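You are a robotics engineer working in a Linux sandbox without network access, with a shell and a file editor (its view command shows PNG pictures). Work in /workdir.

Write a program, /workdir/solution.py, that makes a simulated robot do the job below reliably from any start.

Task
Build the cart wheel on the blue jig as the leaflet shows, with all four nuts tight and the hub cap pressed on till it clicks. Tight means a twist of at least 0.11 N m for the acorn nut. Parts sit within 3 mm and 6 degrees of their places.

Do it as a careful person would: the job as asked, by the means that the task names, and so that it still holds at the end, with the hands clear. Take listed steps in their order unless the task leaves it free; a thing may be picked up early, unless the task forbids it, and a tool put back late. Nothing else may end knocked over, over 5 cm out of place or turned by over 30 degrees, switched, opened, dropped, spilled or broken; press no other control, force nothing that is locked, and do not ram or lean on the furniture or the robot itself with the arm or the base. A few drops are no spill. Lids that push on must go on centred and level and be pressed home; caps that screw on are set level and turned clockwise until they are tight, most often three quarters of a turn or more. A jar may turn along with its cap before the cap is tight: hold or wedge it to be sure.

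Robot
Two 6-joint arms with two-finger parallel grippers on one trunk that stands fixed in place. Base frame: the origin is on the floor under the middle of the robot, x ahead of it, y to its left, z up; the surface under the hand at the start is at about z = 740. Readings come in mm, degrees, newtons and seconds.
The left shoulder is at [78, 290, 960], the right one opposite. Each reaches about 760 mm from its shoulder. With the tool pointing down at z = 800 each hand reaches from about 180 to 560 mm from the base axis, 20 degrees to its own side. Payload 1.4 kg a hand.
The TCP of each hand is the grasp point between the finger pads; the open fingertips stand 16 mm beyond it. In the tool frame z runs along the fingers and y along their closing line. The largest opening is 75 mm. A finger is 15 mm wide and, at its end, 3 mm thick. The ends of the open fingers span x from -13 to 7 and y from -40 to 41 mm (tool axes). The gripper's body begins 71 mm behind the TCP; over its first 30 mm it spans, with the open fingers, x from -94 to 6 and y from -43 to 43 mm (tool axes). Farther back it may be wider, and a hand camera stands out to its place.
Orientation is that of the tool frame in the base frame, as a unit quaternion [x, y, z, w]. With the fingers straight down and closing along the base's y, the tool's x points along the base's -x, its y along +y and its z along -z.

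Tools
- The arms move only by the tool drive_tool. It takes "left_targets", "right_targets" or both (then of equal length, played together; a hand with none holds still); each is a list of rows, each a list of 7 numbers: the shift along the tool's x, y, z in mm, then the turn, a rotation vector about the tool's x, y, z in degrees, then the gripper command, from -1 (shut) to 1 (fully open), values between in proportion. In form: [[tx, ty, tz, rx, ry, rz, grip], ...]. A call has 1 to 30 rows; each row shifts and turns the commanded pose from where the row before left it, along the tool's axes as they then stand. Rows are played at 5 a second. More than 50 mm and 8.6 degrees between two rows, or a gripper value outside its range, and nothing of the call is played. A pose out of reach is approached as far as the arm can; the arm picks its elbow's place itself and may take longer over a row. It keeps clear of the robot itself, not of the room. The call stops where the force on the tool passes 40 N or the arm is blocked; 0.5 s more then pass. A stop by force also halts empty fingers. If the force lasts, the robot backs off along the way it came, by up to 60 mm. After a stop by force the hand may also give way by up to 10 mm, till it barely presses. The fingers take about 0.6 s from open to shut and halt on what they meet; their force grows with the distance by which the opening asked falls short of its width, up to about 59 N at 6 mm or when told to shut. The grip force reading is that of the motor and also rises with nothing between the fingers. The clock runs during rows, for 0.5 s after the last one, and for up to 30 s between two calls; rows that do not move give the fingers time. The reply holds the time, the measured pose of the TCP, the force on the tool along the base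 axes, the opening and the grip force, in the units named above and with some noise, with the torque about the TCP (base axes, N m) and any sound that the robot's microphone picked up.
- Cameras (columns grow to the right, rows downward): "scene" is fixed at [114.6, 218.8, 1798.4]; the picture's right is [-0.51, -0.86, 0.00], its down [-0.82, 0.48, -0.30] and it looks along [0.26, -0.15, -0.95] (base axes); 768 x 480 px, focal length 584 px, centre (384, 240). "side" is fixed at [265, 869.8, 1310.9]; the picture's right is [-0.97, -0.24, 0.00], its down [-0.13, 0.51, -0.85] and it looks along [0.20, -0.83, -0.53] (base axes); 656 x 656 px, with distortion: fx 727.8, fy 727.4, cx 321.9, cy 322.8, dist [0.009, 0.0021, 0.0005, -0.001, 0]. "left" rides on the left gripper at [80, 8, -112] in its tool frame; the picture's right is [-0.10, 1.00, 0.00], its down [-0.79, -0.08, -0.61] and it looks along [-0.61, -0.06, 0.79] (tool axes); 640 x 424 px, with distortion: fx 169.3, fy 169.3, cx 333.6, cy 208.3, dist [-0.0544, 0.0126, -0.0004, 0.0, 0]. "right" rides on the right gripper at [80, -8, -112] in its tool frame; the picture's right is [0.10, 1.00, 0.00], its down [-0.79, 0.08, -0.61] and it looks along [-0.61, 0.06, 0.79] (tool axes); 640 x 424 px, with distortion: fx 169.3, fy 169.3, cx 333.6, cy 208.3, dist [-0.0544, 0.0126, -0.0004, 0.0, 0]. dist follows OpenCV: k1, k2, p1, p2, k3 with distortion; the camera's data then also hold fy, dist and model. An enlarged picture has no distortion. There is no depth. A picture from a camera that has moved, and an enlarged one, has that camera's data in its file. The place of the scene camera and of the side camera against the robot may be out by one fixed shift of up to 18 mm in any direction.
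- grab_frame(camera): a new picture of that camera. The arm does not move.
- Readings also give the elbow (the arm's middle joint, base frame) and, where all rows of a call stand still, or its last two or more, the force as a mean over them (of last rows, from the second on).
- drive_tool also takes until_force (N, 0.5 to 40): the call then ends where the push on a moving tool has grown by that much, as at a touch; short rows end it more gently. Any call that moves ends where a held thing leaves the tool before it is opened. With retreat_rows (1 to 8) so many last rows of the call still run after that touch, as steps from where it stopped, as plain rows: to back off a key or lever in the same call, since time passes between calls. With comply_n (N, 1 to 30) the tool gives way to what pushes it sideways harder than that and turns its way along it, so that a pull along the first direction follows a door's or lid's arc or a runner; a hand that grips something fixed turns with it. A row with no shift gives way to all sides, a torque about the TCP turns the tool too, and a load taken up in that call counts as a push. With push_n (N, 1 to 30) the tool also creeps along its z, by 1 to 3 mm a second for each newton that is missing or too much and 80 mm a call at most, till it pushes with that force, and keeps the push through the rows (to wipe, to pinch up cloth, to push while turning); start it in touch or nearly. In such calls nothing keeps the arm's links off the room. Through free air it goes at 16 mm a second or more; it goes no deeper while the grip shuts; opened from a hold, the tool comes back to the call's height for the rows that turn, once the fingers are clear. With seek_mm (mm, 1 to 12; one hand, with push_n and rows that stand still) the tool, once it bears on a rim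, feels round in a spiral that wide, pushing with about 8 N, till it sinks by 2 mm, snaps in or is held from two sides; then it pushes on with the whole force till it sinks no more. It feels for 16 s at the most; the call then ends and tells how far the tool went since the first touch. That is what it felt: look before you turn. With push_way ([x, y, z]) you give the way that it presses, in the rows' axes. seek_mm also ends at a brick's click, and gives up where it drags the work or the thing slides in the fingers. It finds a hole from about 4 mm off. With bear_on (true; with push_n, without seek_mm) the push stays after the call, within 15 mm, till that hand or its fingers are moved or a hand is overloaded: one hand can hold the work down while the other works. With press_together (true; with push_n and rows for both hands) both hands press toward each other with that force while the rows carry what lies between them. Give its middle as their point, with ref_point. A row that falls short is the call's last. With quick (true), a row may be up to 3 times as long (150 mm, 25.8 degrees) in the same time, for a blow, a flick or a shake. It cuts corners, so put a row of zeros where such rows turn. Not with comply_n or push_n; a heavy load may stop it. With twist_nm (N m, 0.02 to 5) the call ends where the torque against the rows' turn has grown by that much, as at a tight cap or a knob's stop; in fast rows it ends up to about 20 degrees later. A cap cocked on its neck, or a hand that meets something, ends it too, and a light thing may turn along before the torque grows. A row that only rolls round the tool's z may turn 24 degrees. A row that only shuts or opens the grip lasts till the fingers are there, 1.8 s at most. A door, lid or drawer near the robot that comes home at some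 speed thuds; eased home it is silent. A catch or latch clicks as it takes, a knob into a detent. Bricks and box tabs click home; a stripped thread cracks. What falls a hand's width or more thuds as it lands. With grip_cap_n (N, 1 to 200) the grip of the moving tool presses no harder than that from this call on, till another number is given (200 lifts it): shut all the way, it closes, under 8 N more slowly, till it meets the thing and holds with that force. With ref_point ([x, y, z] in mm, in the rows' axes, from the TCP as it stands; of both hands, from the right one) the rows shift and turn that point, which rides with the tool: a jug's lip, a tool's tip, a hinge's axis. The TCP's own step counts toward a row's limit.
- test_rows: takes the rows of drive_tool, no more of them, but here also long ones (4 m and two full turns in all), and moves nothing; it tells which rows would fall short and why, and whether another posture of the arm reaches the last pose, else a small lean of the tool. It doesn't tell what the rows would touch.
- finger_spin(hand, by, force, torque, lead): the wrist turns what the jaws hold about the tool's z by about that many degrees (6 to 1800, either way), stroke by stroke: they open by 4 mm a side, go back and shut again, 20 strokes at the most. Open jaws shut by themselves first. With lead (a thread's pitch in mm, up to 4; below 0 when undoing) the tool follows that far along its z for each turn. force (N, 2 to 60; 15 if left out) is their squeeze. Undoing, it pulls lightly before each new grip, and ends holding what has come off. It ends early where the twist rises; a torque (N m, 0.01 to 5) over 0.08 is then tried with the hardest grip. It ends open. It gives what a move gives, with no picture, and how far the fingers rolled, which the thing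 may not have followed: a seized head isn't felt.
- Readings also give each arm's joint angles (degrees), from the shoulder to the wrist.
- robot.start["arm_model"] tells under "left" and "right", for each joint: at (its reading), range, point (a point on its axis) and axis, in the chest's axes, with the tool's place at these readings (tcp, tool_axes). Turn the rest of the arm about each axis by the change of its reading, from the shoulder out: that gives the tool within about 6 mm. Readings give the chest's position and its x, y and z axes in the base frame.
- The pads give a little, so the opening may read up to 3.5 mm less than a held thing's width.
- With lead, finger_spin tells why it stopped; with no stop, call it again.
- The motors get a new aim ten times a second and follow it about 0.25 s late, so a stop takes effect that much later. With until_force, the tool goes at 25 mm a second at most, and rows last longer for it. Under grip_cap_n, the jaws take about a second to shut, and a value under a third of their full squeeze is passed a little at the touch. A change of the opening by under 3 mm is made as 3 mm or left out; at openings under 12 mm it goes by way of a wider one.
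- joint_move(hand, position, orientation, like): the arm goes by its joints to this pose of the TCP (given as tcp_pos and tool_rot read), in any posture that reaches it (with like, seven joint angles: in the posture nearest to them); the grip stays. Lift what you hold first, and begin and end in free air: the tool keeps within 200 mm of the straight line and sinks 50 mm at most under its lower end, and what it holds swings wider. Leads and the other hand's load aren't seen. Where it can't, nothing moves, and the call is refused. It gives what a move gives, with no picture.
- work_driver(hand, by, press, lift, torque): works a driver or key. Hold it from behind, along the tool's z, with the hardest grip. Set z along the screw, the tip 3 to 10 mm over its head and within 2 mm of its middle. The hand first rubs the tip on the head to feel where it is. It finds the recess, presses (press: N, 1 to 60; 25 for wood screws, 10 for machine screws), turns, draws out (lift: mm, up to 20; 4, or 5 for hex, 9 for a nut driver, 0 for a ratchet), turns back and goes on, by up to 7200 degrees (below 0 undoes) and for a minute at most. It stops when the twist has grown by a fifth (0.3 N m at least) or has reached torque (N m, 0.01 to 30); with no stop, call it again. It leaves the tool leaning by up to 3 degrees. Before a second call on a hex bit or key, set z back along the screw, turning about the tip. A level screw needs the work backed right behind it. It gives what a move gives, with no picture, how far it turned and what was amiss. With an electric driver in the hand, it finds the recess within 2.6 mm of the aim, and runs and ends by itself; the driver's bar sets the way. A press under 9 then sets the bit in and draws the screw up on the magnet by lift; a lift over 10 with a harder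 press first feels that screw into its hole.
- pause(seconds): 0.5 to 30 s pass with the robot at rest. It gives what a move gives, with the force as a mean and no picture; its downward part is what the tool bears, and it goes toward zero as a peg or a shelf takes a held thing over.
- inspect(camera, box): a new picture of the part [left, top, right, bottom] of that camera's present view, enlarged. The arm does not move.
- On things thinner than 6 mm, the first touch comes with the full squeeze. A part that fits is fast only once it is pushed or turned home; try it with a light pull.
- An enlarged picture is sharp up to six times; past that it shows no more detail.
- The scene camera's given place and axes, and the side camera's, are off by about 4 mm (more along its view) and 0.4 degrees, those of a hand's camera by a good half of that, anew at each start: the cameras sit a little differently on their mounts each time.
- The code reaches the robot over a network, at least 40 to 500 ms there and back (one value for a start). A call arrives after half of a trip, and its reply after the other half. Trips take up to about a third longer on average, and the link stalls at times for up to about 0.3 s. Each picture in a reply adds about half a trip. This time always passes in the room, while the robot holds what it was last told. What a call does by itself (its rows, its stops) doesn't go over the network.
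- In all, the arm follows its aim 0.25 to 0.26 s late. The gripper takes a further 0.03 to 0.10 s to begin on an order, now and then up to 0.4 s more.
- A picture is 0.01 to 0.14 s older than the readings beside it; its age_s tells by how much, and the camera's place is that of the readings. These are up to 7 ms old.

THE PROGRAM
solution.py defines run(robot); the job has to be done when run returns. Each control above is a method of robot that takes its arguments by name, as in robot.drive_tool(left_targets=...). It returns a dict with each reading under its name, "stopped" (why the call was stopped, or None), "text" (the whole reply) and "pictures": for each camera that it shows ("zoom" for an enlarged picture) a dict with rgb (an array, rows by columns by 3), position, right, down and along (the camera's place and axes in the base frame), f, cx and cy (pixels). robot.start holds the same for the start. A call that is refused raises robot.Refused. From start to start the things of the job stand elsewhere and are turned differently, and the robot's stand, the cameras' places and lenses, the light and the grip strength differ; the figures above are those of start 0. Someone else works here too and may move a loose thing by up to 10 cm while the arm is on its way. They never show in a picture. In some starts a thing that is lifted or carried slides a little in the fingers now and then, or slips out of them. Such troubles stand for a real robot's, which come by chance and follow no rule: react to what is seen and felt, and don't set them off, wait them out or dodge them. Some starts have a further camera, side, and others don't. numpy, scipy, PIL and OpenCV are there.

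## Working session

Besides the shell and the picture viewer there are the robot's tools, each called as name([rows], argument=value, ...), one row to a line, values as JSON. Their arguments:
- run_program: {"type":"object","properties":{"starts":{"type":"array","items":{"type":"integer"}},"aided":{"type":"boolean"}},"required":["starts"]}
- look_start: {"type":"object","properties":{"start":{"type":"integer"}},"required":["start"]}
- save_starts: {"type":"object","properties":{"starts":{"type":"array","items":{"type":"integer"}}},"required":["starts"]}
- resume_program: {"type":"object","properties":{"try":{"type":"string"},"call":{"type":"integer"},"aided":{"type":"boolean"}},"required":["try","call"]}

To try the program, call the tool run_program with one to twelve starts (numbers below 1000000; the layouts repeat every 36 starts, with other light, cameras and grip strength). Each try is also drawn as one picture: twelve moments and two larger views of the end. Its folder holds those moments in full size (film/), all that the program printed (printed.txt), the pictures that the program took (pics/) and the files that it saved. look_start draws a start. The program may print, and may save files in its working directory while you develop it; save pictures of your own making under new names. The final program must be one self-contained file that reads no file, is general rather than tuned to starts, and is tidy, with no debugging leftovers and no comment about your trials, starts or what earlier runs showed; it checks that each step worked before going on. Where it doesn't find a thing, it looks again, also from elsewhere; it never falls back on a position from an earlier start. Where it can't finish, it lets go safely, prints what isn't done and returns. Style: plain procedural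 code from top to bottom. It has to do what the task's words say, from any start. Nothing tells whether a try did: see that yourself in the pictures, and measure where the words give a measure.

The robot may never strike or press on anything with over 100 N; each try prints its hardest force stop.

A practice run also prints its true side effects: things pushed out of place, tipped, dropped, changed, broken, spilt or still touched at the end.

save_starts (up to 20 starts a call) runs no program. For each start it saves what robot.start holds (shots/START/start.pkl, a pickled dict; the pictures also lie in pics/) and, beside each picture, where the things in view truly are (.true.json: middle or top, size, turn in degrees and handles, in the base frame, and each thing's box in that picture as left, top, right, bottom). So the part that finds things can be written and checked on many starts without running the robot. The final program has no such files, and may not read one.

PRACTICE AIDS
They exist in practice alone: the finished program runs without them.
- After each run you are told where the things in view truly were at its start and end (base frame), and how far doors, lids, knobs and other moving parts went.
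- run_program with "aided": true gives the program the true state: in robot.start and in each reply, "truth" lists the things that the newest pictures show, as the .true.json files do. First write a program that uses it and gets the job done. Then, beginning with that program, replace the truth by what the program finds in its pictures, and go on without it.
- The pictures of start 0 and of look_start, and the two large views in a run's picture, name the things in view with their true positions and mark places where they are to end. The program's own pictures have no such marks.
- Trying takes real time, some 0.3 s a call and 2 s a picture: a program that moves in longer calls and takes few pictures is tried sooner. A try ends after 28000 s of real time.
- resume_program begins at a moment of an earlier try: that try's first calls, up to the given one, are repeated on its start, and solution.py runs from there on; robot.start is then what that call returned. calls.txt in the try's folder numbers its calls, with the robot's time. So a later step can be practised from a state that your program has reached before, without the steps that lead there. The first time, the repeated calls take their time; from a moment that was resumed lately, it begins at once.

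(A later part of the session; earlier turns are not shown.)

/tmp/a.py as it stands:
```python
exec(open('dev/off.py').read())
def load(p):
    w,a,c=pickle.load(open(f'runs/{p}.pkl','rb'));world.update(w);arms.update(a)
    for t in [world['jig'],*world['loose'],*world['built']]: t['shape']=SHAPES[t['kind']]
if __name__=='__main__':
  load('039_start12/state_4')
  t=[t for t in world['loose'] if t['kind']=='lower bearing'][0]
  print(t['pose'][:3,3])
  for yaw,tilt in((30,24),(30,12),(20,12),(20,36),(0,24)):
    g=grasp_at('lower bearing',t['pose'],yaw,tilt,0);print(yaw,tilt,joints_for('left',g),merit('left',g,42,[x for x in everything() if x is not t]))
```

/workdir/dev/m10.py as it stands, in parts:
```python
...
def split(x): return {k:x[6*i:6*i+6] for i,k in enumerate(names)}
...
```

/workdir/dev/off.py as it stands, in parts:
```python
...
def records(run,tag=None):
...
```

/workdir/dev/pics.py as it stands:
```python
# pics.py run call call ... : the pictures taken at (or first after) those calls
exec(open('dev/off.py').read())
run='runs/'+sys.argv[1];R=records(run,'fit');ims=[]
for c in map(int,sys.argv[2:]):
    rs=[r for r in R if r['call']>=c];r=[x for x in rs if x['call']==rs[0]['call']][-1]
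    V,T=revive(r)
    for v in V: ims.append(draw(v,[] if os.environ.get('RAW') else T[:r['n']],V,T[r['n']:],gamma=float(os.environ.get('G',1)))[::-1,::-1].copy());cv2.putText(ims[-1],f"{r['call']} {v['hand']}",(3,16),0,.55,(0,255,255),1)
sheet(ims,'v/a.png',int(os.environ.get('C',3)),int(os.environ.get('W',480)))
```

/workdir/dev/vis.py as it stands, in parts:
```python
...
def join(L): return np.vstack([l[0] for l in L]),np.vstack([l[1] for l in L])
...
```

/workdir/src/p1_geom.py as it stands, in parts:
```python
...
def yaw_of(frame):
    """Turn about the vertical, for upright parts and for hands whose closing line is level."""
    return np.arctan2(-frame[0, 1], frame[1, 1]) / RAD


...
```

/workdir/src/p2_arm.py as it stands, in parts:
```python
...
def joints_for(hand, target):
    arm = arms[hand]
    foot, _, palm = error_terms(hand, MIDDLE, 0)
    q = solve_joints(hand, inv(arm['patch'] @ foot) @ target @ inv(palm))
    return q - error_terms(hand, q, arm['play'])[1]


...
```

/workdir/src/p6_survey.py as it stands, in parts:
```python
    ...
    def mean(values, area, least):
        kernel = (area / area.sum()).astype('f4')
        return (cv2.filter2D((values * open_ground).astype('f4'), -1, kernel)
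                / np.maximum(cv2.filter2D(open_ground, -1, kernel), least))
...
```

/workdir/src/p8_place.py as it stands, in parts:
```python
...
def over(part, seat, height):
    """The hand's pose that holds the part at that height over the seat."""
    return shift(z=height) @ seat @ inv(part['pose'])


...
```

```bash
cd /workdir && show(){ echo "=== $1"; W=190 ./lg 042_start$1 | awk -F'[[|]' -v a=$2 -v b=$3 '$2>=a&&$2<=b' | grep -v "$4"; }; show 4 590 594 zzz;  show 4 606 700 'identify' | head -12; s=$(grep 'STEP 14' runs/042_start10/log.txt | tr -d '[' | cut -d'|' -f1); show 10 $s 2000 'zzz' | grep -v 'line\|find_again' | cut -c1-170 | head -32;  s=$(grep 'STEP 14' runs/042_start14/log.txt | tr -d '[' | cut -d'|' -f1); show 14 $s 2000 'line\|find_again' | cut -c1-170 | head -30
```

```text
=== 4
[593|792s] sight 382 [('upp', 0.66, 155), ('whi', 0.98, 175), ('was', 0.73, 70)] [-3.28 -1.07 0.14 -0.38 1.03 0.] [1.35 -0.58 1.23] [-0.15 0.45 -1.19]
[594|795s] >> stopped in row 7 (left hand): the held thing left the tool; the commanded pose is now the measured one
[594|795s] SLIP [528.25 16.74 795.53]
=== 4
[629|852s] grasp washer ((-3.909056932718527), 'left', (19.360411172925836), 24, 0)
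[631|856s] find_again washer 0.88 68 [3.02 -5.25 -3.33 -0.01 0.12 0.]
[631|856s] grasp washer ((-3.8247607069601766), 'left', (18.54265387276675), 24, 0)
[633|859s] find_again washer 0.92 76 [0.79 -0.27 -0.99 0.18 0.11 -0.]
[635|860s] find_again washer 0.88 78 [0.84 -0.28 2.1 0.15 0.21 -0.]
[643|869s] find_again washer 0.88 80 [-0.77 0.91 -2.81 0.25 -0.08 -0.]
[643|869s] landed [-1.2 1.61 -0.65]
[643|869s] at grasp [-1.65 1.14 -0.65 0.13 -0.28 0.15]
[644|871s] closed 0.00 [-2.51 1.2 -1.29 0.12 -0.14 0.16] [-4.8 0.9 2.4]
[649|878s] grasp washer ((-5.4228680795345525), 'left', (-10), 24, 0)
[651|882s] find_again washer 0.80 70 [-3.62 -1.6 -3.91 0.06 -0.16 -0.]
=== 10
[763|1214s] sight 458 [('upp', 0.7, 151), ('tyr', 0.77, 130), ('whi', 0.97, 359), ('was', 0.76, 34)] [0.4 0.15 -0.27 0.46 0.08 0.] [1.08 -0.45 0.08] [0.02 -0.03 -0.26]
[763|1214s] RESTS washer [0.15 0.11 -0.01 -0.16 0.37 0.51] 0.76
[763|1214s] CHECKPOINT 14 real 1551 cpu 94
[763|1214s] STEP 14 ('nut', (28.28, -28.28))
[763|1214s] grasp nut ((-0.44475436689351744), 'right', (62.45349857147757), 42, 0)
[765|1220s] grasp nut ((-0.4033112857009855), 'right', (63.02396289261642), 42, 0)
[775|1234s] at grasp [0.53 0.49 0.29 -1.25 0.47 -0.17]
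[776|1236s] closed 13.00 [0.09 0.07 -0.15 -1.45 0.56 -0.21] [-1.4 1.9 -1.]
[778|1238s] in hand 13.00 0.78 73 [0. -0.39 -0.21 -0.46 0.02 -0.21] [0.9 0.7 -2.7]
[782|1248s] sight 464 [('upp', 0.71, 162), ('whi', 0.99, 281), ('nut', 0.76, 64)] [0.03 -0.38 0.14 0.51 0.04 1.16] [-1. -0.68 -1.16] [-3.71 -2.15 -1.81]
[785|1252s] sight 466 [('upp', 0.55, 152), ('whi', 0.96, 291), ('nut', 0.76, 69)] [0.02 0.06 0.06 0.62 0.03 -1.31] [-0.05 -0.06 0.29] [-0.88 0.26 -0.14]
[789|1256s] sight 468 [('upp', 0.55, 150), ('whi', 0.98, 285), ('nut', 0.78, 68)] [-0.05 0.04 -0.14 -0.75 -0.03 0.01] [0.09 -0.11 0.1] [0.29 0. 0.49]
[792|1260s] sight 471 [('upp', 0.59, 138), ('whi', 0.98, 290), ('nut', 0.74, 71)] [-0.03 -0.14 0.06 -0.17 -0.01 0.84] [-0.04 -0.04 -0.11] [-0.73 -0.11 -0.35]
[792|1260s] enter [0.07 0.3 9.33 -0.11 -0.82 1.1] [-1.3 -0.3 1.3]
[795|1266s] sight 473 [('upp', 0.58, 133), ('whi', 0.99, 290), ('nut', 0.84, 66)] [-0.01 0.01 -0.05 -0.1 -0.01 0.31] [0.12 0.21 -0.26] [-0.44 -0.18 -0.64]
[795|1266s] enter [-0.23 0.24 6.9 -0.2 -0.57 1.59] [-3. -1.9 3.8]
[801|1279s] sight 475 [('upp', 0.8, 228), ('whi', 0.94, 224), ('nut', 0.87, 47)] [0.03 -0.78 0.32 0.4 -0. -1.02] [-0.14 0.12 1.32] [1.43 0.2 3.63]
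[801|1279s] pulled 95 -25 [-0.34 0.58 6.96 0.41 0.44 -119.95]
[805|1285s] sight 477 [('upp', 0.87, 211), ('whi', 0.96, 226), ('nut', 0.88, 110)] [-0.02 0.27 -0.41 0.6 -0.45 1.71] [0.17 0. 0.44] [0.15 -0.82 -0.7]
[805|1285s] RESTS nut [-0.09 0.48 6.55 -0.19 -0.47 1.71] 0.88
[805|1285s] plan ((1.9800747225482858), 'right', 42, (95), (-25))
[808|1290s] sight 479 [('upp', 0.82, 214), ('whi', 0.95, 224), ('nut', 0.84, 110)] [0.27 0.28 -0.2 -0.45 -0.03 -1.05] [-0.03 -0.06 -0.09] [-1.13 1.12 -1.98]
[812|1297s] sight 481 [('upp', 0.56, 137), ('whi', 0.93, 287), ('nut', 0.89, 114)] [-0.31 -0.78 0.26 -0.57 0.43 0.83] [-0.1 0.16 0.02] [1.06 3.37 -0.]
[812|1297s] nut 6.58 [-0.53 0.73 6.61 0.6 0.28 1.49] 0.89
[815|1306s] stroke 96.27 -24.13 13.00 0.07 0.20 [5.12 0.51 1.18]
[820|1318s] stroke 95.87 -24.35 13.00 0.07 0.18 [4.06 0.87 1.7]
[825|1331s] stroke 95.65 -24.48 13.00 0.06 0.20 [5.28 0.42 1.85]
[829|1337s] sight 483 [('upp', 0.61, 136), ('whi', 0.93, 281), ('nut', 0.93, 100)] [-0.71 -0.03 -0.18 0.03 0.46 1.] [0.03 0.3 -0.19] [-0.97 -2.48 0.3]
[829|1337s] nut 5.24 [-0.44 0.56 5.15 0.48 0.01 61.97] 0.93
[833|1347s] stroke 95.52 -24.61 13.00 0.06 0.16 [0.58 -0.06 1.92]
[839|1360s] stroke 95.39 -24.80 13.00 0.07 0.15 [-0.56 0.8 1.01]
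=== 14
[680|861s] sight 429 [('upp', 0.68, 144), ('tyr', 0.86, 136), ('whi', 0.96, 352), ('was', 0.93, 27)] [-0.01 0.32 -0.08 -0.49 1.05 0.] [1.16 0.3 0.19] [0.35 -0.17 -0.41]
[680|861s] RESTS washer [-0.21 0.55 0.02 -0.32 0.48 -0.2] 0.93
[680|861s] CHECKPOINT 14 real 1253 cpu 79
[680|861s] STEP 14 ('nut', (28.28, -28.28))
[680|861s] grasp nut ((-0.34104143254504193), 'right', (-4.252249037432762), 36, 0)
[682|865s] grasp nut ((-0.33132529007181377), 'right', (-3.760087736319605), 36, 0)
[693|878s] at grasp [-0.96 -0.83 0.29 1.2 0.83 0.63]
[694|880s] closed 13.10 [-0.93 -0.74 0.29 1.19 0.83 0.65] [0.2 0.8 1.2]
[696|882s] in hand 13.10 0.89 88 [-1.46 0.93 0.93 -0.92 -1.35 -0.81] [-0.7 -0.1 -2.2]
[700|891s] sight 436 [('upp', 0.54, 157), ('whi', 0.99, 270), ('nut', 0.69, 64)] [0.9 -0.48 -0.57 0.08 0.2 -0.09] [-0.87 -0.48 -0.34] [-1.63 -0.14 -1.02]
[703|894s] sight 439 [('upp', 0.47, 166), ('whi', 0.98, 253), ('nut', 0.69, 64)] [-0.03 0.05 -0.05 0.1 0.16 0.29] [-0.17 0.15 -0.1] [0.26 0.59 -0.25]
[707|898s] sight 442 [('upp', 0.44, 158), ('whi', 0.99, 257), ('nut', 0.74, 65)] [0.26 -0.12 -0.16 -0.06 -0.06 0.48] [-0.39 0.19 -0.21] [-0.03 -0.09 0.04]
[710|900s] sight 444 [('upp', 0.45, 158), ('whi', 1.0, 259), ('nut', 0.75, 65)] [0.06 -0. -0.01 0.09 0.2 -0.06] [0.06 -0. 0.08] [1.05 -0.17 0.26]
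[713|903s] sight 446 [('upp', 0.46, 144), ('whi', 0.99, 270), ('nut', 0.77, 63)] [0.09 -0.04 0.06 -0.2 -0.33 -0.04] [0.05 -0. -0.13] [-0.68 0.17 -0.73]
[713|903s] enter [0.46 -0.29 9.01 -0.29 -1.01 2.8] [-3.3 -1.6 0.9]
[716|908s] sight 448 [('upp', 0.53, 140), ('whi', 0.99, 270), ('nut', 0.78, 60)] [0.11 -0.07 -0.14 0.06 0.13 -0.16] [-0.16 -0.33 0.35] [-0.98 0.09 -0.37]
[716|908s] enter [-0.18 0.58 7.04 -0.21 -0.72 2.67] [1.4 0.4 5.3]
[721|916s] sight 450 [('upp', 0.86, 194), ('whi', 0.88, 228), ('nut', 0.87, 52)] [-0.33 0.17 0.33 -0.12 -0.15 -0.34] [-0.53 -0.2 0.61] [0.7 -0.1 1.97]
[721|916s] pulled 80 20 [0.23 0.05 6.96 0.86 0.4 -59.96]
[725|921s] sight 452 [('upp', 0.81, 188), ('whi', 0.93, 234), ('nut', 0.74, 105)] [-0.51 0.15 -0.26 -0.19 0.05 -0.39] [-0.12 -0.1 0.31] [0.61 -0.06 -0.17]
[725|921s] RESTS nut [-0.22 -0.24 6.69 0.75 -0.19 -0.39] 0.74
[725|921s] plan ((-0.2845382022051006), 'left', 42, (-10), (-70))
[729|930s] sight 454 [('upp', 0.75, 222), ('whi', 0.96, 209), ('nut', 0.78, 126)] [0.53 -0.04 0.02 -0.48 0.26 1.93] [-0.06 0.28 -0.67] [-0.11 1.13 0.14]
[733|935s] sight 456 [('upp', 0.77, 227), ('whi', 0.92, 186), ('nut', 0.47, 81)] [-0.32 0.17 -0.71 0.32 0.25 1.7] [-0.51 0.84 0.88] [0.04 0.11 0.02]
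[733|935s] nut 6.35 [-0.17 -0. 6. 0.24 -0. 3.24] 0.47
[896|1178s] TROUBLE a nut does not get tight
[896|1178s] CHECKPOINT trouble real 1687 cpu 87
```

```bash
cd /workdir && show(){ echo "=== $1"; W=190 ./lg 042_start$1 | awk -F'[[|]' -v a=$2 -v b=$3 '$2>=a&&$2<=b' | grep -v "$4"; }; show 10 840 1000 'sight' | cut -c1-110 | tail -28; show 14 734 900 zzz | head; for s in 5 12 15 17; do grep 'plan\|CHECKPOINT 1[5-8]' runs/042_start$s/log.txt | sed 's/np.float64//g; s/np.int64//g' | cut -c1-90 | tr '\n' ' '; echo; done;  C=4 W=400 python dev/pics.py 042_start14 729 733 800 896
```

```text
=== 10
[845|1374s] stroke 95.20 -24.24 13.00 0.08 0.18 [2.18 -0.46 0.34]
[849|1380s] nut 3.99 [-0.38 0.42 3.99 0.5 -0.28 62.81] 0.90
[852|1389s] stroke 95.76 -24.17 13.00 0.07 0.19 [3.91 0.48 0.65]
[857|1402s] stroke 95.83 -23.99 13.00 0.09 0.21 [3.65 0.72 1.26]
[862|1414s] stroke 96.01 -23.81 12.80 0.06 0.20 [5.15 -0.03 2.64]
[866|1420s] nut 2.81 [-0.08 -0.09 2.88 0.02 0.25 62.93] 0.88
[870|1430s] stroke 96.19 -24.16 12.80 0.07 0.15 [4.87 7.93 2.75]
[966|1582s] TROUBLE a nut does not get tight
[966|1582s] CHECKPOINT trouble real 2431 cpu 105
=== 14
[896|1178s] TROUBLE a nut does not get tight
[896|1178s] CHECKPOINT trouble real 1687 cpu 87
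[768|1040s] plan ((1.3846847227181889), 'right', 42, (90), (-30)) [893|1292s] CHECKPOINT 15 real 2132 cpu 98 [933|1346s] plan ((2.3796201822495466), 'left', 24, (35), (-85)) [1057|1610s] CHECKPOINT 16 real 2805 cpu 108 [1090|1659s] plan ((3.633448680198429), 'right', 18, (95), (-25)) [1213|1908s] CHECKPOINT 17 real 3545 cpu 119 [1258|1972s] plan ((4.0320478111813545), 'left', 18, (30), (-90)) [1373|2220s] CHECKPOINT 18 real 4272 cpu 132 
[697|1021s] plan ((1.9498452705420406), 'right', 42, (90), (-30)) [807|1264s] CHECKPOINT 15 real 2022 cpu 91 [852|1328s] plan ((2.1137850855842024), 'left', 42, (35), (-85)) [984|1610s] CHECKPOINT 16 real 2819 cpu 102 [1021|1669s] plan ((3.991815314315303), 'right', 18, (95), (-25)) [1142|1922s] CHECKPOINT 17 real 3426 cpu 113 [1181|1983s] plan ((4.024217419272443), 'left', 18, (35), (-85)) [1293|2232s] CHECKPOINT 18 real 4057 cpu 126 
[773|922s] plan ((1.1939324093049852), 'right', 42, (90), (-30)) [888|1143s] CHECKPOINT 15 real 1863 cpu 96 [933|1194s] plan ((2.110301098353711), 'left', 42, (35), (-85)) [1072|1450s] CHECKPOINT 16 real 2650 cpu 108 [1107|1498s] plan ((3.4865312987882495), 'right', 24, (100), (-20)) [1239|1736s] CHECKPOINT 17 real 3316 cpu 120 [1279|1790s] plan ((3.994810480056833), 'left', 18, (30), (-90)) [1406|2036s] CHECKPOINT 18 real 3862 cpu 134 
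[719|857s] plan ((1.9896281240797387), 'right', 42, (95), (-25)) [856|1102s] CHECKPOINT 15 real 1922 cpu 92 [889|1147s] plan ((2.971230604581881), 'left', 24, (35), (-85)) [1017|1398s] CHECKPOINT 16 real 2589 cpu 103 [1084|1490s] plan ((3.9844390361168425), 'right', 18, (95), (-25)) [1201|1716s] CHECKPOINT 17 real 3265 cpu 122 [1235|1762s] plan ((3.9508105867225844), 'left', 18, (25), (-95)) [1358|2007s] CHECKPOINT 18 real 3867 cpu 135 Traceback (most recent call last):
  File "/workdir/dev/pics.py", line 5, in <module>
    rs=[r for r in R if r['call']>=c];r=[x for x in rs if x['call']==rs[0]['call']][-1]
                                        ~~~~~~~~~~~~~~~~~~~~~~~~~~~~~~~~~~~~~~~~~~~^^^^
IndexError: list index out of range
```

View /workdir/v/a.png

```text
The path /workdir/v/a.png does not exist. Please provide a valid path.
```

```bash
cd /workdir && ls runs/042_start14/film | tr '\n' ' '; ls runs/042_start14/pics | tail -4; sed -n '733,742p' runs/042_start14/calls.txt | tr '\n' ';'; echo; sed -n '868,880p' runs/042_start10/calls.txt | tr '\n' ';'; C=4 W=400 python dev/pics.py 042_start14 729 733; python - <<'E'
import cv2,glob,numpy as np,pickle
a=cv2.imread('v/a.png');ims=[]
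for s in (14,10):
    fs=sorted(glob.glob(f'runs/042_start{s}/pics/*.png'),key=lambda f:int(f.split('/')[-1].split('_')[0]))[-2:]
    for f in fs: ims.append(cv2.resize(cv2.imread(f)[::-1,::-1][100:365,110:510],(400,265)))
    w,ar,c=pickle.load(open(f'runs/042_start{s}/state_trouble.pkl','rb'));print([(h,x['width']) for h,x in ar.items()])
b=np.hstack(ims);cv2.imwrite('v/a.png',np.vstack([a[:,:1600],b]))
E
```

```text
00_0s.png 01_35s.png 02_84s.png 03_131s.png 04_187s.png 05_298s.png 06_416s.png 07_637s.png 08_743s.png 09_868s.png 10_1069s.png 11_1190s.png 956_left.json
956_left.png
957_right.json
957_right.png
733 935.1 s inspect;734 936.9 s drive_tool;735 938.0 s drive_tool;736 939.5 s drive_tool;737 941.2 s drive_tool;738 942.3 s drive_tool;739 943.8 s drive_tool;740 945.7 s drive_tool;741 946.8 s drive_tool;742 948.2 s drive_tool;
868 1424.4 s drive_tool;869 1426.1 s drive_tool;870 1429.8 s drive_tool;871 1432.0 s drive_tool;872 1435.7 s drive_tool;873 1437.0 s drive_tool;874 1438.3 s drive_tool;875 1440.0 s drive_tool;876 1442.1 s drive_tool;877 1443.4 s drive_tool;878 1444.7 s drive_tool;879 1446.0 s drive_tool;880 1447.7 s drive_tool;[('left', 23.0), ('right', 0.0)]
[('left', 0.0), ('right', 22.6)]
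```

View /workdir/v/a.png

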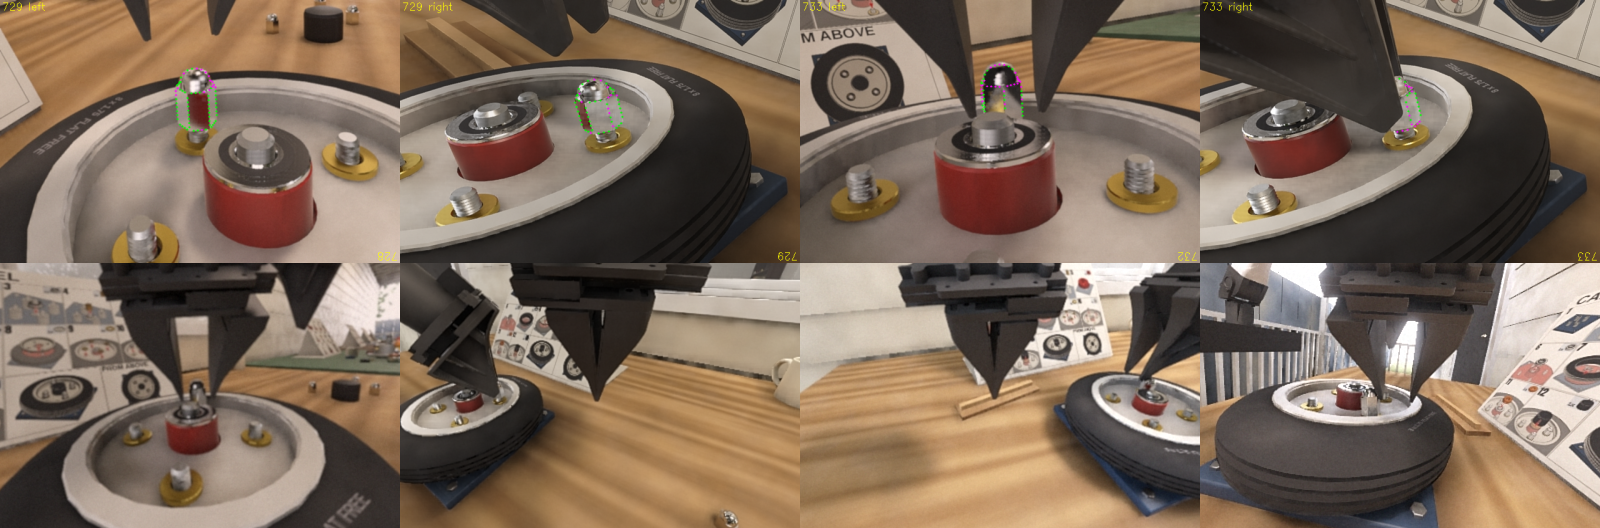

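```bash
cd /workdir && W=230 ./lg 042_start10 | grep '^\[86[0-9]' ; python - <<'E'
import re,numpy as np
np.set_printoptions(precision=1,suppress=True,linewidth=220)
for s in (5,12,15,17):
    rows=[];n=0
    for l in open(f'runs/042_start{s}/log.txt'):
        if 'stroke' in l: rows.append([float(x) for x in re.findall(r'-?\d+\.?\d*',l.split('stroke')[1])])
        if 'CHECKPOINT' in l and rows:
            r=np.array(rows);rows=[]
            full=r[abs(r[:,0]-r[:,1])>90];y=np.radians(full[:,1]);m=full[:,5:8]
            along=m[:,0]*np.cos(y)+m[:,1]*np.sin(y);side=-m[:,0]*np.sin(y)+m[:,1]*np.cos(y)
            print(s,len(r),'along %.1f±%.1f side %.1f±%.1f (max %.1f) z %.1f±%.1f'%(along.mean(),along.std(),side.mean(),side.std(),abs(side).max(),m[:,2].mean(),m[:,2].std()),'free tq max %.2f'%full[:,4].max(),'last tq',' '.join('%.2f'%x for x in r[-6:,4]),'w',r[-3:,2],'turn',(r[-3:,0]-r[-3:,1]))
E
```

```text
[862|1414s] stroke 96.01 -23.81 12.80 0.06 0.20 [5.15 -0.03 2.64]
[866|1420s] sight 488 [('upp', 0.52, 130), ('whi', 0.98, 317), ('nut', 0.88, 90)] [0.02 -0.12 0.14 -0.23 0.04 1.3] [0.24 0.23 -0.31] [6.44 6.64 0.77]
[866|1420s] nut 2.81 [-0.08 -0.09 2.88 0.02 0.25 62.93] 0.88
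5 30 along -1.2±1.8 side 0.5±0.5 (max 1.0) z -2.1±1.2 free tq max 0.19 last tq 0.10 0.16 0.24 0.28 0.51 0.50 w [12.8 13.1 13.1] turn [18.9 18.1  4.3]
5 36 along -1.3±1.1 side 0.6±0.4 (max 1.7) z 1.4±1.9 free tq max 0.13 last tq 0.11 0.16 0.20 0.23 0.38 0.47 w [13.1 13.1 13.4] turn [18.6 18.1  4.6]
5 32 along -0.3±1.1 side 1.0±1.0 (max 2.5) z 0.3±1.3 free tq max 0.14 last tq 0.11 0.08 0.11 0.30 0.44 0.46 w [13.1 13.1 13.1] turn [18.4 17.3  4. ]
5 34 along -1.6±0.5 side 0.4±0.5 (max 1.0) z -0.3±0.7 free tq max 0.13 last tq 0.10 0.10 0.16 0.29 0.49 0.47 w [13.1 13.1 13.1] turn [18.7 17.6  4.3]
12 30 along 0.6±1.1 side 1.5±1.0 (max 2.6) z -2.2±1.5 free tq max 0.20 last tq 0.15 0.22 0.24 0.35 0.52 0.56 w [13.  13.  13.3] turn [18.6 18.2  4.8]
12 36 along -0.7±1.4 side 0.5±0.5 (max 1.2) z 0.6±0.9 free tq max 0.18 last tq 0.11 0.13 0.19 0.33 0.46 0.58 w [13. 13. 13.] turn [19.  18.1  5. ]
12 27 along -0.7±1.1 side -0.8±0.6 (max 1.9) z -0.7±1.4 free tq max 0.14 last tq 0.13 0.06 0.10 0.23 0.43 0.46 w [13.2 13.2 13.3] turn [18.5 17.5  4. ]
12 25 along -2.1±1.3 side 0.5±0.3 (max 1.1) z 0.4±1.4 free tq max 0.13 last tq 0.07 0.13 0.12 0.26 0.44 0.50 w [13.  13.  13.2] turn [18.8 17.6  4.1]
15 32 along -0.9±1.3 side -0.3±0.3 (max 0.8) z -2.3±1.0 free tq max 0.21 last tq 0.15 0.10 0.13 0.25 0.41 0.46 w [13.  13.  13.2] turn [19.  18.7  4.6]
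15 38 along 1.5±1.5 side -0.2±0.4 (max 0.9) z 1.4±1.3 free tq max 0.20 last tq 0.14 0.14 0.21 0.33 0.54 0.58 w [13.  13.2 13.2] turn [18.2 18.1  3.8]
15 32 along 1.3±0.7 side -0.7±0.3 (max 1.1) z 0.9±1.5 free tq max 0.16 last tq 0.13 0.09 0.11 0.25 0.44 0.44 w [13.  13.  13.2] turn [18.9 17.8  4.1]
15 37 along 0.4±1.2 side 0.6±0.3 (max 1.1) z 1.3±0.6 free tq max 0.14 last tq 0.17 0.12 0.19 0.31 0.50 0.51 w [13.2 13.3 13.2] turn [18.  17.   3.6]
17 32 along 1.3±1.6 side 2.6±0.8 (max 4.0) z 3.4±1.9 free tq max 0.22 last tq 0.08 0.09 0.09 0.23 0.45 0.42 w [13. 13. 13.] turn [19.3 18.7  4.3]
17 41 along -1.8±0.7 side 0.4±0.3 (max 0.8) z -0.1±0.8 free tq max 0.14 last tq 0.16 0.10 0.13 0.30 0.46 0.50 w [13.  13.  13.1] turn [18.8 17.7  4.1]
17 30 along -1.5±0.9 side 0.2±0.4 (max 0.8) z -1.9±0.9 free tq max 0.12 last tq 0.07 0.13 0.15 0.32 0.48 0.49 w [13.  13.  13.1] turn [18.3 17.3  3.6]
17 36 along -0.6±1.0 side 0.1±0.2 (max 0.5) z 1.5±0.7 free tq max 0.14 last tq 0.08 0.11 0.13 0.25 0.45 0.48 w [13.  13.  13.1] turn [18.9 18.1  4.3]
```

```bash
cd /workdir && show(){ echo "=== $1"; W=150 ./lg 042_start$1 | awk -F'[[|]' -v a=$2 -v b=$3 '$2>=a&&$2<=b' | grep -v "$4"; }; show 12 1293 1510 'find_again\|sight' | head -34; grep -h 'enter\|RESTS\|lead' runs/042_start15/log.txt | tail -30 | head -24 | sed 's/  */ /g' | cut -c1-90
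```

```text
=== 12
[1293|2232s] CHECKPOINT 18 real 4057 cpu 126
[1293|2232s] STEP 18 ('seal', (0, 0))
[1293|2232s] grasp seal ((-3.1908812056532074), 'right', (-20), 24, 0)
[1295|2237s] grasp seal ((-3.2147764078299437), 'right', (-20), 24, 0)
[1303|2247s] at grasp [0.44 0.96 0.09 -0.05 -0.43 -0.11]
[1304|2250s] closed 30.60 [-0.4 0.88 -0.41 -0.04 -0.29 -0.11] [0.9 -0.8 -0.7]
[1306|2253s] in hand 30.60 0.78 167 [-0.26 0.1 -0.49 -0.3 -0.05 0.] [0.6 -0.5 -2.6]
[1316|2272s] line 3 -0.48 [-0.28 1.27 -2.48 -1.27 -1.8 -0.]
[1321|2277s] line 3 -1.84 [-1.93 0.11 -3.84 -0.83 -1.66 0.]
[1325|2281s] line 2 -1.91 [-0.51 -0.7 -3.91 -0.63 -2.22 0.01]
[1327|2281s] line 0 -1.76 [-1.29 -0.03 -3.76 -0.5 -2.28 0.02]
[1330|2285s] enter [-2.51 -0.58 6.09 -0.46 -2.36 0.14] [-3.1 -1.8 0.9]
[1333|2290s] enter [-1.69 0.06 4.36 -0.38 -2.67 0.13] [1.9 0.3 5.7]
[1336|2295s] enter [-1.63 0.12 4.33 -0.48 -2.8 -0.03] [0.9 -1. 5.2]
[1342|2303s] line 3 0.56 [-0.48 -0.15 -1.44 -1.2 -1.21 -0.]
[1347|2308s] line 3 -3.05 [-1.12 -0.45 -5.05 -1.55 -1.34 -0.01]
[1351|2312s] line 2 1.88 [-1.25 -0.46 -0.12 -1.24 -2.07 0.]
[1353|2312s] line 0 2.51 [-1.23 -0.39 0. -1.13 -2.31 0.01]
[1356|2316s] enter [-2.82 -1.06 6.22 -1.4 -1.92 1.75] [-2.1 -2.1 1.4]
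[1362|2324s] line 3 5.41 [-1.3 -0.62 0. -0.8 -1.13 -0.]
[1367|2329s] line 3 3.25 [-1.15 -0.52 0. -1.28 -1.5 -0.]
[1371|2333s] line 2 -1.07 [-1.44 -0.65 -3.07 -1.34 -1.53 -0.01]
[1373|2333s] line 0 -1.38 [-1.22 -0.58 -3.38 -1.47 -1.44 -0.01]
[1376|2337s] enter [-1.49 -0.59 4.54 -1.45 -1.46 2.74] [4.5 2.6 5.2]
[1379|2342s] enter [-1.33 -0.4 4.29 -1.45 -1.52 2.68] [1.5 1.7 7.1]
[1382|2347s] enter [-1.12 -0.09 3.83 -1.37 -1.71 2.71] [2.4 1.3 7.1]
[1388|2355s] line 3 -1.88 [-0.24 -0.04 -3.88 -0.41 -0.65 0.]
[1393|2360s] line 3 -2.01 [-0.44 -0.35 -4.01 0.22 -0.8 0.]
[1397|2364s] line 2 -1.87 [-0.89 -0.03 -3.87 0.37 -1.44 0.01]
[1399|2364s] line 0 -1.98 [-0.97 0.08 -3.98 0.27 -1.34 0.01]
[1402|2367s] enter [-1.42 -0.2 4.32 0.31 -1.46 -3.72] [3.5 1.8 5.3]
[1405|2372s] enter [-1.36 -0.21 4.22 0.28 -1.55 -3.62] [0.2 -1. 5.9]
[1408|2377s] enter [-1.21 -0.17 4.05 0.26 -1.75 -3.59] [0.2 -0.6 6.5]
[493|598s] RESTS white rim half [ 0.41 -1. -0.17 -0.11 -0.08 0.5 ] 0.92
[546|664s] enter [-0.11 -0.13 8.86 -0.75 0.02 1.39] [-1.7 1.1 2.2]
[549|668s] enter [-1.12 0.84 0.53 -0.41 0.48 1.4 ] [-0.4 1.9 2.8]
[555|672s] RESTS washer [-0.89 0.85 -0.43 -0.18 -0.56 1.6 ] 1.00
[612|737s] enter [-0.45 -0.1 9.12 0.65 0.87 -1.05] [-3.1 1.7 2.5]
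[615|741s] enter [-1.61 0.26 0.29 1.06 1.64 -1.43] [-1.9 0.6 2.2]
[621|746s] RESTS washer [-1.45 0.38 0.03 0.37 -0.39 -1.57] 0.79
[654|779s] enter [-0.98 1.41 6.85 1.89 1.9 0. ] [-2.4 2. 0.6]
[655|782s] lead 1 [-0.36 1.13 -0.47 1.25 0.81 -0.03] [-1.2 0.1 3.9]
[661|786s] RESTS washer [-0.1 -0.13 -0.06 0.55 0.06 -0.01] 0.72
[732|866s] enter [-0.91 0.36 8.77 1.04 0.9 -0.48] [-2.1 1.2 0.8]
[735|870s] enter [-0.82 0.35 -1.06 -7.66 -9.09 -0.56] [-1.7 -0.2 2.4]
[741|875s] RESTS washer [-1.01 0.46 -0.17 0.02 -0.43 -0.52] 0.88
[763|906s] enter [-0.16 0.6 7.03 -1.75 0.21 1.66] [-6.3 -3. 1.3]
[773|922s] RESTS nut [-0.17 0.29 6.76 0.26 0.69 0.68] 0.77
[924|1182s] enter [ 0.6 0.16 6.88 -1.98 2.46 -5.16] [-8.2 -5.5 0.2]
[933|1194s] RESTS nut [-0.22 0.25 6.91 -0.19 0.69 0.4 ] 0.78
[1097|1482s] enter [ 0.14 0.04 7.04 -0.54 -0.35 -0.32] [-6. -2.9 0.6]
[1107|1498s] RESTS nut [ 0.32 -0.19 6.29 -0.35 0.01 1.75] 0.87
[1270|1778s] enter [-0.02 -0.2 6.88 0.18 0.56 -0.98] [-2.1 -0.6 4.1]
[1279|1790s] RESTS nut [-0.27 -0.15 6.75 0.25 0.43 0.42] 0.73
[1441|2073s] enter [-0.49 -0.46 4.06 0.13 0.88 -4.11] [-3.6 -2. 1.8]
[1444|2077s] enter [ 0.13 -0.06 2.8 0.12 0.89 -4.11] [-1.5 -0.6 5.4]
[1445|2080s] lead 1 [ 0.67 0.27 0.62 0.32 0.6 -4.11] [1.4 1.4 7.1]
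```

```bash
cd /workdir && show(){ echo "=== $1"; W=175 ./lg 042_start$1 | awk -F'[[|]' -v a=$2 -v b=$3 '$2>=a&&$2<=b' | grep -v "$4"; }; show 12 1308 1327 'line'; show 12 1425 1510 'line\|sight\|find' | tail -16;  show 17 1530 1720 'line\|sight\|find' | cut -c1-100| head -24; C=4 W=400 python dev/pics.py 042_start12 1310 1313 1318 1333
```

```text
=== 12
[1310|2262s] sight 590 [('upp', 0.84, 162), ('whi', 0.88, 232), ('sea', 0.84, 139)] [1.05 -0.36 -0.76 -0.26 -0.4 -0.] [-0.5 -0.11 0.55] [0.32 -0.81 -0.64]
[1313|2266s] sight 592 [('upp', 0.55, 146), ('whi', 0.98, 269), ('sea', 0.85, 140)] [-0.19 0.08 0.14 0.01 0.24 0.] [-0.68 0.1 0.27] [-1.58 0.52 0.43]
[1318|2272s] sight 594 [('whi', 0.97, 286), ('nut', 0.69, 103), ('sea', 0.95, 139)] [0.07 -0.01 -0.03 -0.1 -0.05 -0.] [0.04 -0.06 0.03] [2.16 -0.38 0.63]
[1323|2277s] sight 596 [('whi', 0.97, 286), ('nut', 0.64, 103), ('sea', 0.96, 138)] [0.01 0.01 0. -0.06 0.03 0.] [0.07 0.18 -0.1] [-0.49 -0.49 0.17]
[1327|2281s] sight 598 [('whi', 0.98, 286), ('nut', 0.64, 103), ('sea', 0.95, 140)] [-0.02 -0.01 -0.01 -0.02 0.05 0.] [-0.03 -0.12 0.3] [0.16 0.96 -0.25]
[1450|2433s] CHECKPOINT 19 real 4333 cpu 152
[1450|2433s] STEP 19 ('cap', (0, 0))
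[1450|2433s] grasp cap ((-1.250391155336009), 'right', (0), 24, 0)
[1452|2441s] grasp cap ((-1.2523172834501441), 'right', (0), 24, 0)
[1460|2451s] at grasp [-0.88 -0.65 -0.46 -0.05 0.19 -0.01]
[1461|2454s] closed 40.00 [-0.54 0.01 -0.29 0.11 0.13 0.02] [-0.1 0.1 -0.1]
[1463|2456s] in hand 40.00 1.00 82 [0.1 -0.13 -0.48 -0.06 0.5 0.] [0.5 0.1 -2.7]
[1485|2482s] enter [-0.64 0.04 25.59 0.35 -1.69 -1.68] [0.7 0.6 2.3]
[1488|2487s] enter [-1.15 -0.11 15.21 0.34 -1.9 -1.72] [-1.4 -1.4 2.]
[1489|2490s] lead 1 [-0.96 0.19 3.92 -0.24 -1.17 -1.64] [-5.7 -5.7 -1.]
[1495|2496s] RESTS cap [-0.19 0.65 1.5 0.09 0.01 -1.74] 0.96
[1501|2507s] press 5.00 [-0.03 1.07 0.34 -0.22 -0.54 -0.15] [0.1 0.6 10.5]
[1502|2509s] >> heard: snap
[1502|2509s] press 10.00 [-1.57 0.72 -2.23 -0.45 -0.16 -0.08] [-0.8 -2. 13.3]
[1506|2514s] PRESSED cap [-0.28 0.47 0.38 0.52 0.08 -1.74] 0.96
[1506|2514s] CHECKPOINT 20 real 4505 cpu 161
=== 17
[1543|2204s] enter [-0.14 0.09 4.52 -0.69 -0.26 1.31] [-3.5 -3.2 0.5]
[1546|2208s] enter [-0.09 0.12 4.47 -0.81 -0.29 1.3] [-4. -2.7 3.7]
[1549|2213s] enter [-0.06 0.14 4.43 -0.94 -0.24 1.32] [-4.4 -3.6 3.6]
[1569|2228s] enter [-1.71 -1.26 4.45 3.18 -6.57 0.44] [-4.9 -2.8 0.2]
[1572|2232s] enter [-1.5 -1.04 4.08 3.42 -6.99 0.48] [-5.2 -4.6 3.1]
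[1575|2237s] enter [-1.46 -1.01 4.04 3.38 -7.04 0.46] [-4. -5. 4.4]
[1578|2240s] UNSURE [('left', 0.6555955410003662, 397), ('right', 0.13664510846138, 410)]
[1595|2254s] enter [-1.6 -0.9 3.58 5.91 -10.44 -2.02] [-2. -1.4 5.5]
[1596|2257s] lead 1 [-27.51 -18.95 -5.46 11.28 -16.05 -2.06] [9.1 6.8 5.6]
[1611|2271s] RESTS seal [-15.38 -8.36 0.63 13.87 -19.36 -2.26] 0.28
[1708|2457s] TROUBLE 
[1708|2457s] CHECKPOINT trouble real 4413 cpu 184
```

View /workdir/v/a.png

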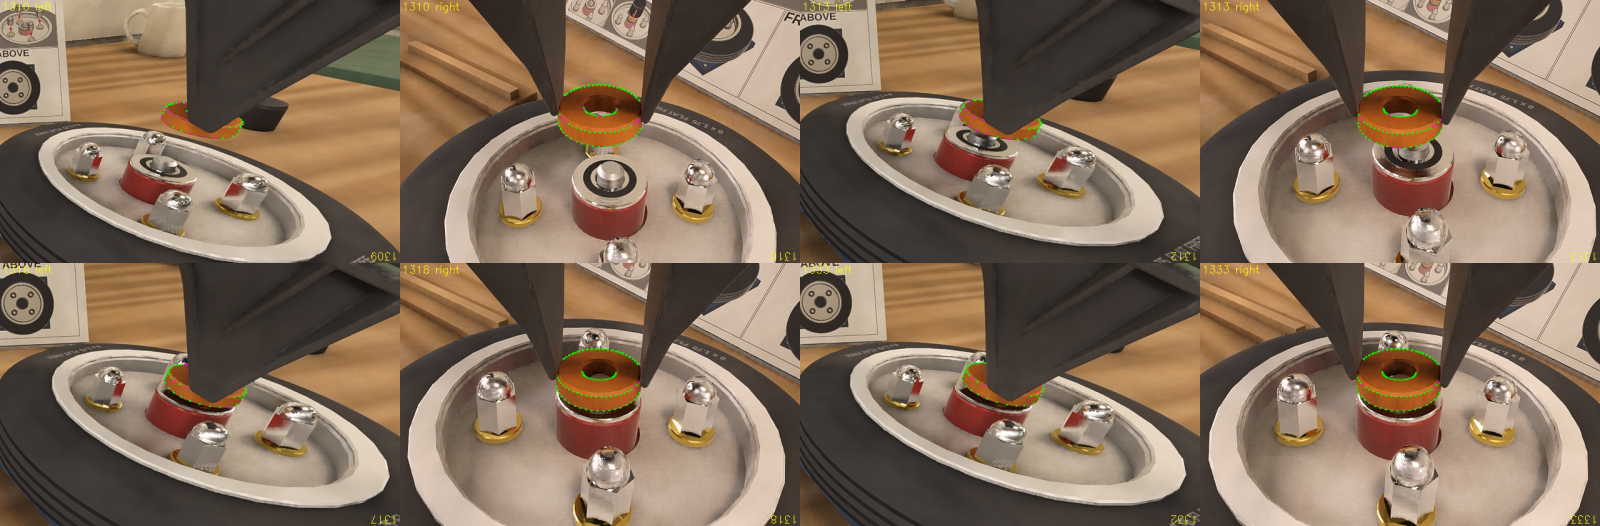

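```bash
cd /workdir && python - <<'E'
import re,glob,numpy as np
num=lambda s:[float(x) for x in re.findall(r'-?\d+\.?\d*',s.replace('float64','').replace('int64',''))]
out=[]
for f in sorted(glob.glob('runs/039*/log.txt')+glob.glob('runs/042*/log.txt')):
    land=None
    for l in open(f):
        x=l.split('] ',1)[1].strip() if '] ' in l else ''
        if x.startswith('grasp'): g=num(x) if 'washer' in x else None; land=None;n=0
        if x.startswith('landed'): land=num(x);n+=1
        if x.startswith('closed') and land: out.append([land[0],land[1],land[2],g[2],n,num(x)[0],None,f[5:-8]+l.split('|')[0]])
        if x.startswith('in hand') and land: out[-1][6]=num(x)[3:9]
for o in sorted(out,key=lambda o:o[0]):
    if o[5]<16.3 or o[0]<-1 or o[0]>1 or (o[6] and abs(o[6][4])>2): print(*o)
a=np.array([o[:6] for o in out]);print(len(a),np.percentile(a,[5,50,95],axis=0))
E
cat > /tmp/d.py <<'E'
import sys;exec(open('/tmp/a.py').read().split("if __name__")[0])
load('042_start4/state_10')
for r in records('042_start4','fit'):
    if 589<=r['call']<=598:
        v=[v for v in r['views'] if v['hand']=='left'][0];w=[t for t in r['things'] if t['kind']=='washer' and t.get('seat') is not None][0]
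        p=v['pose']@w['pose'] if w['holder'] else w['pose']
        print(r['call'],p[:3,3]-w['seat'][:3,3],'hand',v['pose'][:3,3],yaw_of(v['pose']),joints_for('left',v['pose']))
        if w['holder']: print('   target joints',joints_for('left',over(w,w['seat'],15.5)))
E
python /tmp/d.py; C=4 W=400 python dev/pics.py 042_start4 593 598
```

```text
-9.13 -5.23 -8.57 42.0 4 0.0 None 039_start9[757
-8.87 -3.2 -8.26 42.0 4 0.0 None 039_start9[710
-7.15 -4.39 -8.49 42.0 4 0.0 None 039_start9[805
-5.18 -2.42 -8.7 42.0 4 0.0 None 039_start9[663
-2.45 -0.47 -1.77 30.0 4 0.0 None 042_start11[585
-1.47 -0.12 0.26 42.0 1 17.7 [0.43, -0.08, -0.18, 0.15, 0.43, -0.0] 042_start14[618
-1.37 -0.05 0.44 24.0 1 0.0 None 042_start17[538
-1.2 1.61 -0.65 24.0 1 0.0 None 042_start4[644
-1.15 0.14 0.43 30.0 1 0.0 None 039_start7[663
-1.11 0.15 0.18 18.0 2 0.0 None 042_start17[598
-1.07 -0.22 0.39 42.0 1 16.5 [1.35, -0.35, -0.53, -0.09, -0.24, 0.0] 039_start1[610
-0.98 0.27 -0.28 36.0 1 0.0 None 042_start15[512
-0.85 0.15 -0.06 30.0 2 0.0 None 042_start10[597
-0.78 -0.16 -0.03 42.0 1 0.0 None 042_start15[567
-0.78 0.08 0.1 48.0 2 16.1 [-2.89, 4.83, 0.9, -0.02, -0.1, -0.0] 042_start2[660
-0.76 0.14 -2.44 30.0 4 0.0 None 042_start15[686
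-0.57 0.37 -2.2 24.0 4 0.0 None 042_start4[671
-0.47 0.42 0.36 30.0 2 0.0 None 042_start4[792
-0.45 0.23 0.02 42.0 1 0.0 None 039_start3[663
-0.4 -0.1 0.24 30.0 1 16.2 [1.78, -0.1, -0.12, 0.09, 0.99, -0.01] 039_start1[534
0.03 -0.03 -0.79 24.0 2 16.1 [0.43, -0.09, -0.21, 0.07, 0.08, 0.0] 042_start4[696
0.08 -0.32 -0.31 18.0 1 0.0 None 042_start12[589
0.3 -0.05 0.11 42.0 1 16.2 [0.68, -0.12, 0.19, 0.06, 0.01, 0.0] 039_start1[572
0.38 -0.08 0.19 30.0 1 16.2 [1.93, 0.11, 0.0, -0.09, -0.16, 0.0] 042_start13[535
0.57 0.48 -0.62 30.0 4 16.1 [0.79, -0.0, -0.17, 0.05, -0.47, -0.0] 042_start15[718
0.64 1.22 -0.24 42.0 1 16.3 [-6.12, 0.17, -5.69, 0.59, 22.33, -0.11] 042_start5[649
0.84 -0.2 1.18 42.0 1 16.2 [0.66, -0.24, -0.68, 0.11, 0.02, -0.0] 039_start1[651
1.02 -0.23 0.22 30.0 1 17.7 [0.65, 0.06, -0.24, 0.05, -0.18, -0.0] 042_start12[510
1.13 0.56 -0.7 30.0 1 15.8 [-0.83, -0.05, -1.26, 0.12, -0.8, 0.0] 042_start13[515
1.23 -0.51 -0.22 24.0 1 17.6 [-0.88, 0.02, 0.48, -0.0, 0.01, 0.0] 042_start17[504
1.33 -0.66 0.31 18.0 1 16.3 [-0.03, -0.07, 0.04, -0.01, -0.38, -0.0] 039_start3[683
1.33 -0.23 2.22 30.0 1 16.5 [0.49, -0.07, -0.69, -0.14, -1.25, 0.0] 039_start9[547
1.37 -0.26 0.28 42.0 1 0.0 None 042_start12[542
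75 [[-3.269 -1.188 -4.186 18.     1.     0.   ]
 [ 0.08  -0.05   0.11  30.     1.    16.4  ]
 [ 1.16   0.525  0.991 42.     4.    17.8  ]]
589 [ 39.57 243.43 -11.87] hand [573.04 255.82 794.17] 18.311906130003255 [  8.19  52.83  69.11  32.91 100.51  23.6 ]
   target joints [ 35.59  71.9   25.46  64.2  109.53  53.05]
593 [-0.69 -0.67 42.16] hand [532.76  13.95 848.19] -28.853711989768104 [33.52 60.1  43.44 49.41 91.57  3.2 ]
   target joints [33.42 60.75 48.26 43.98 91.49  2.85]
593 [-1.3  -0.35 40.08] hand [532.76  13.95 848.19] -28.853711989768104 [33.52 60.1  43.44 49.41 91.57  3.2 ]
   target joints [33.43 61.76 45.74 45.95 91.53  2.85]
593 [-3.71  1.01 42.3 ] hand [532.76  13.95 848.19] -28.853711989768104 [33.52 60.1  43.44 49.41 91.57  3.2 ]
   target joints [33.43 60.25 49.49 42.15 91.55  2.83]
598 [-7.59  3.32  8.23] hand [528.15  16.35 848.  ] -29.177022007004858 [33.54 59.52 44.42 49.94 91.45  2.93]
598 [-0.64 -0.65 -2.17] hand [528.15  16.35 848.  ] -29.177022007004858 [33.54 59.52 44.42 49.94 91.45  2.93]
```

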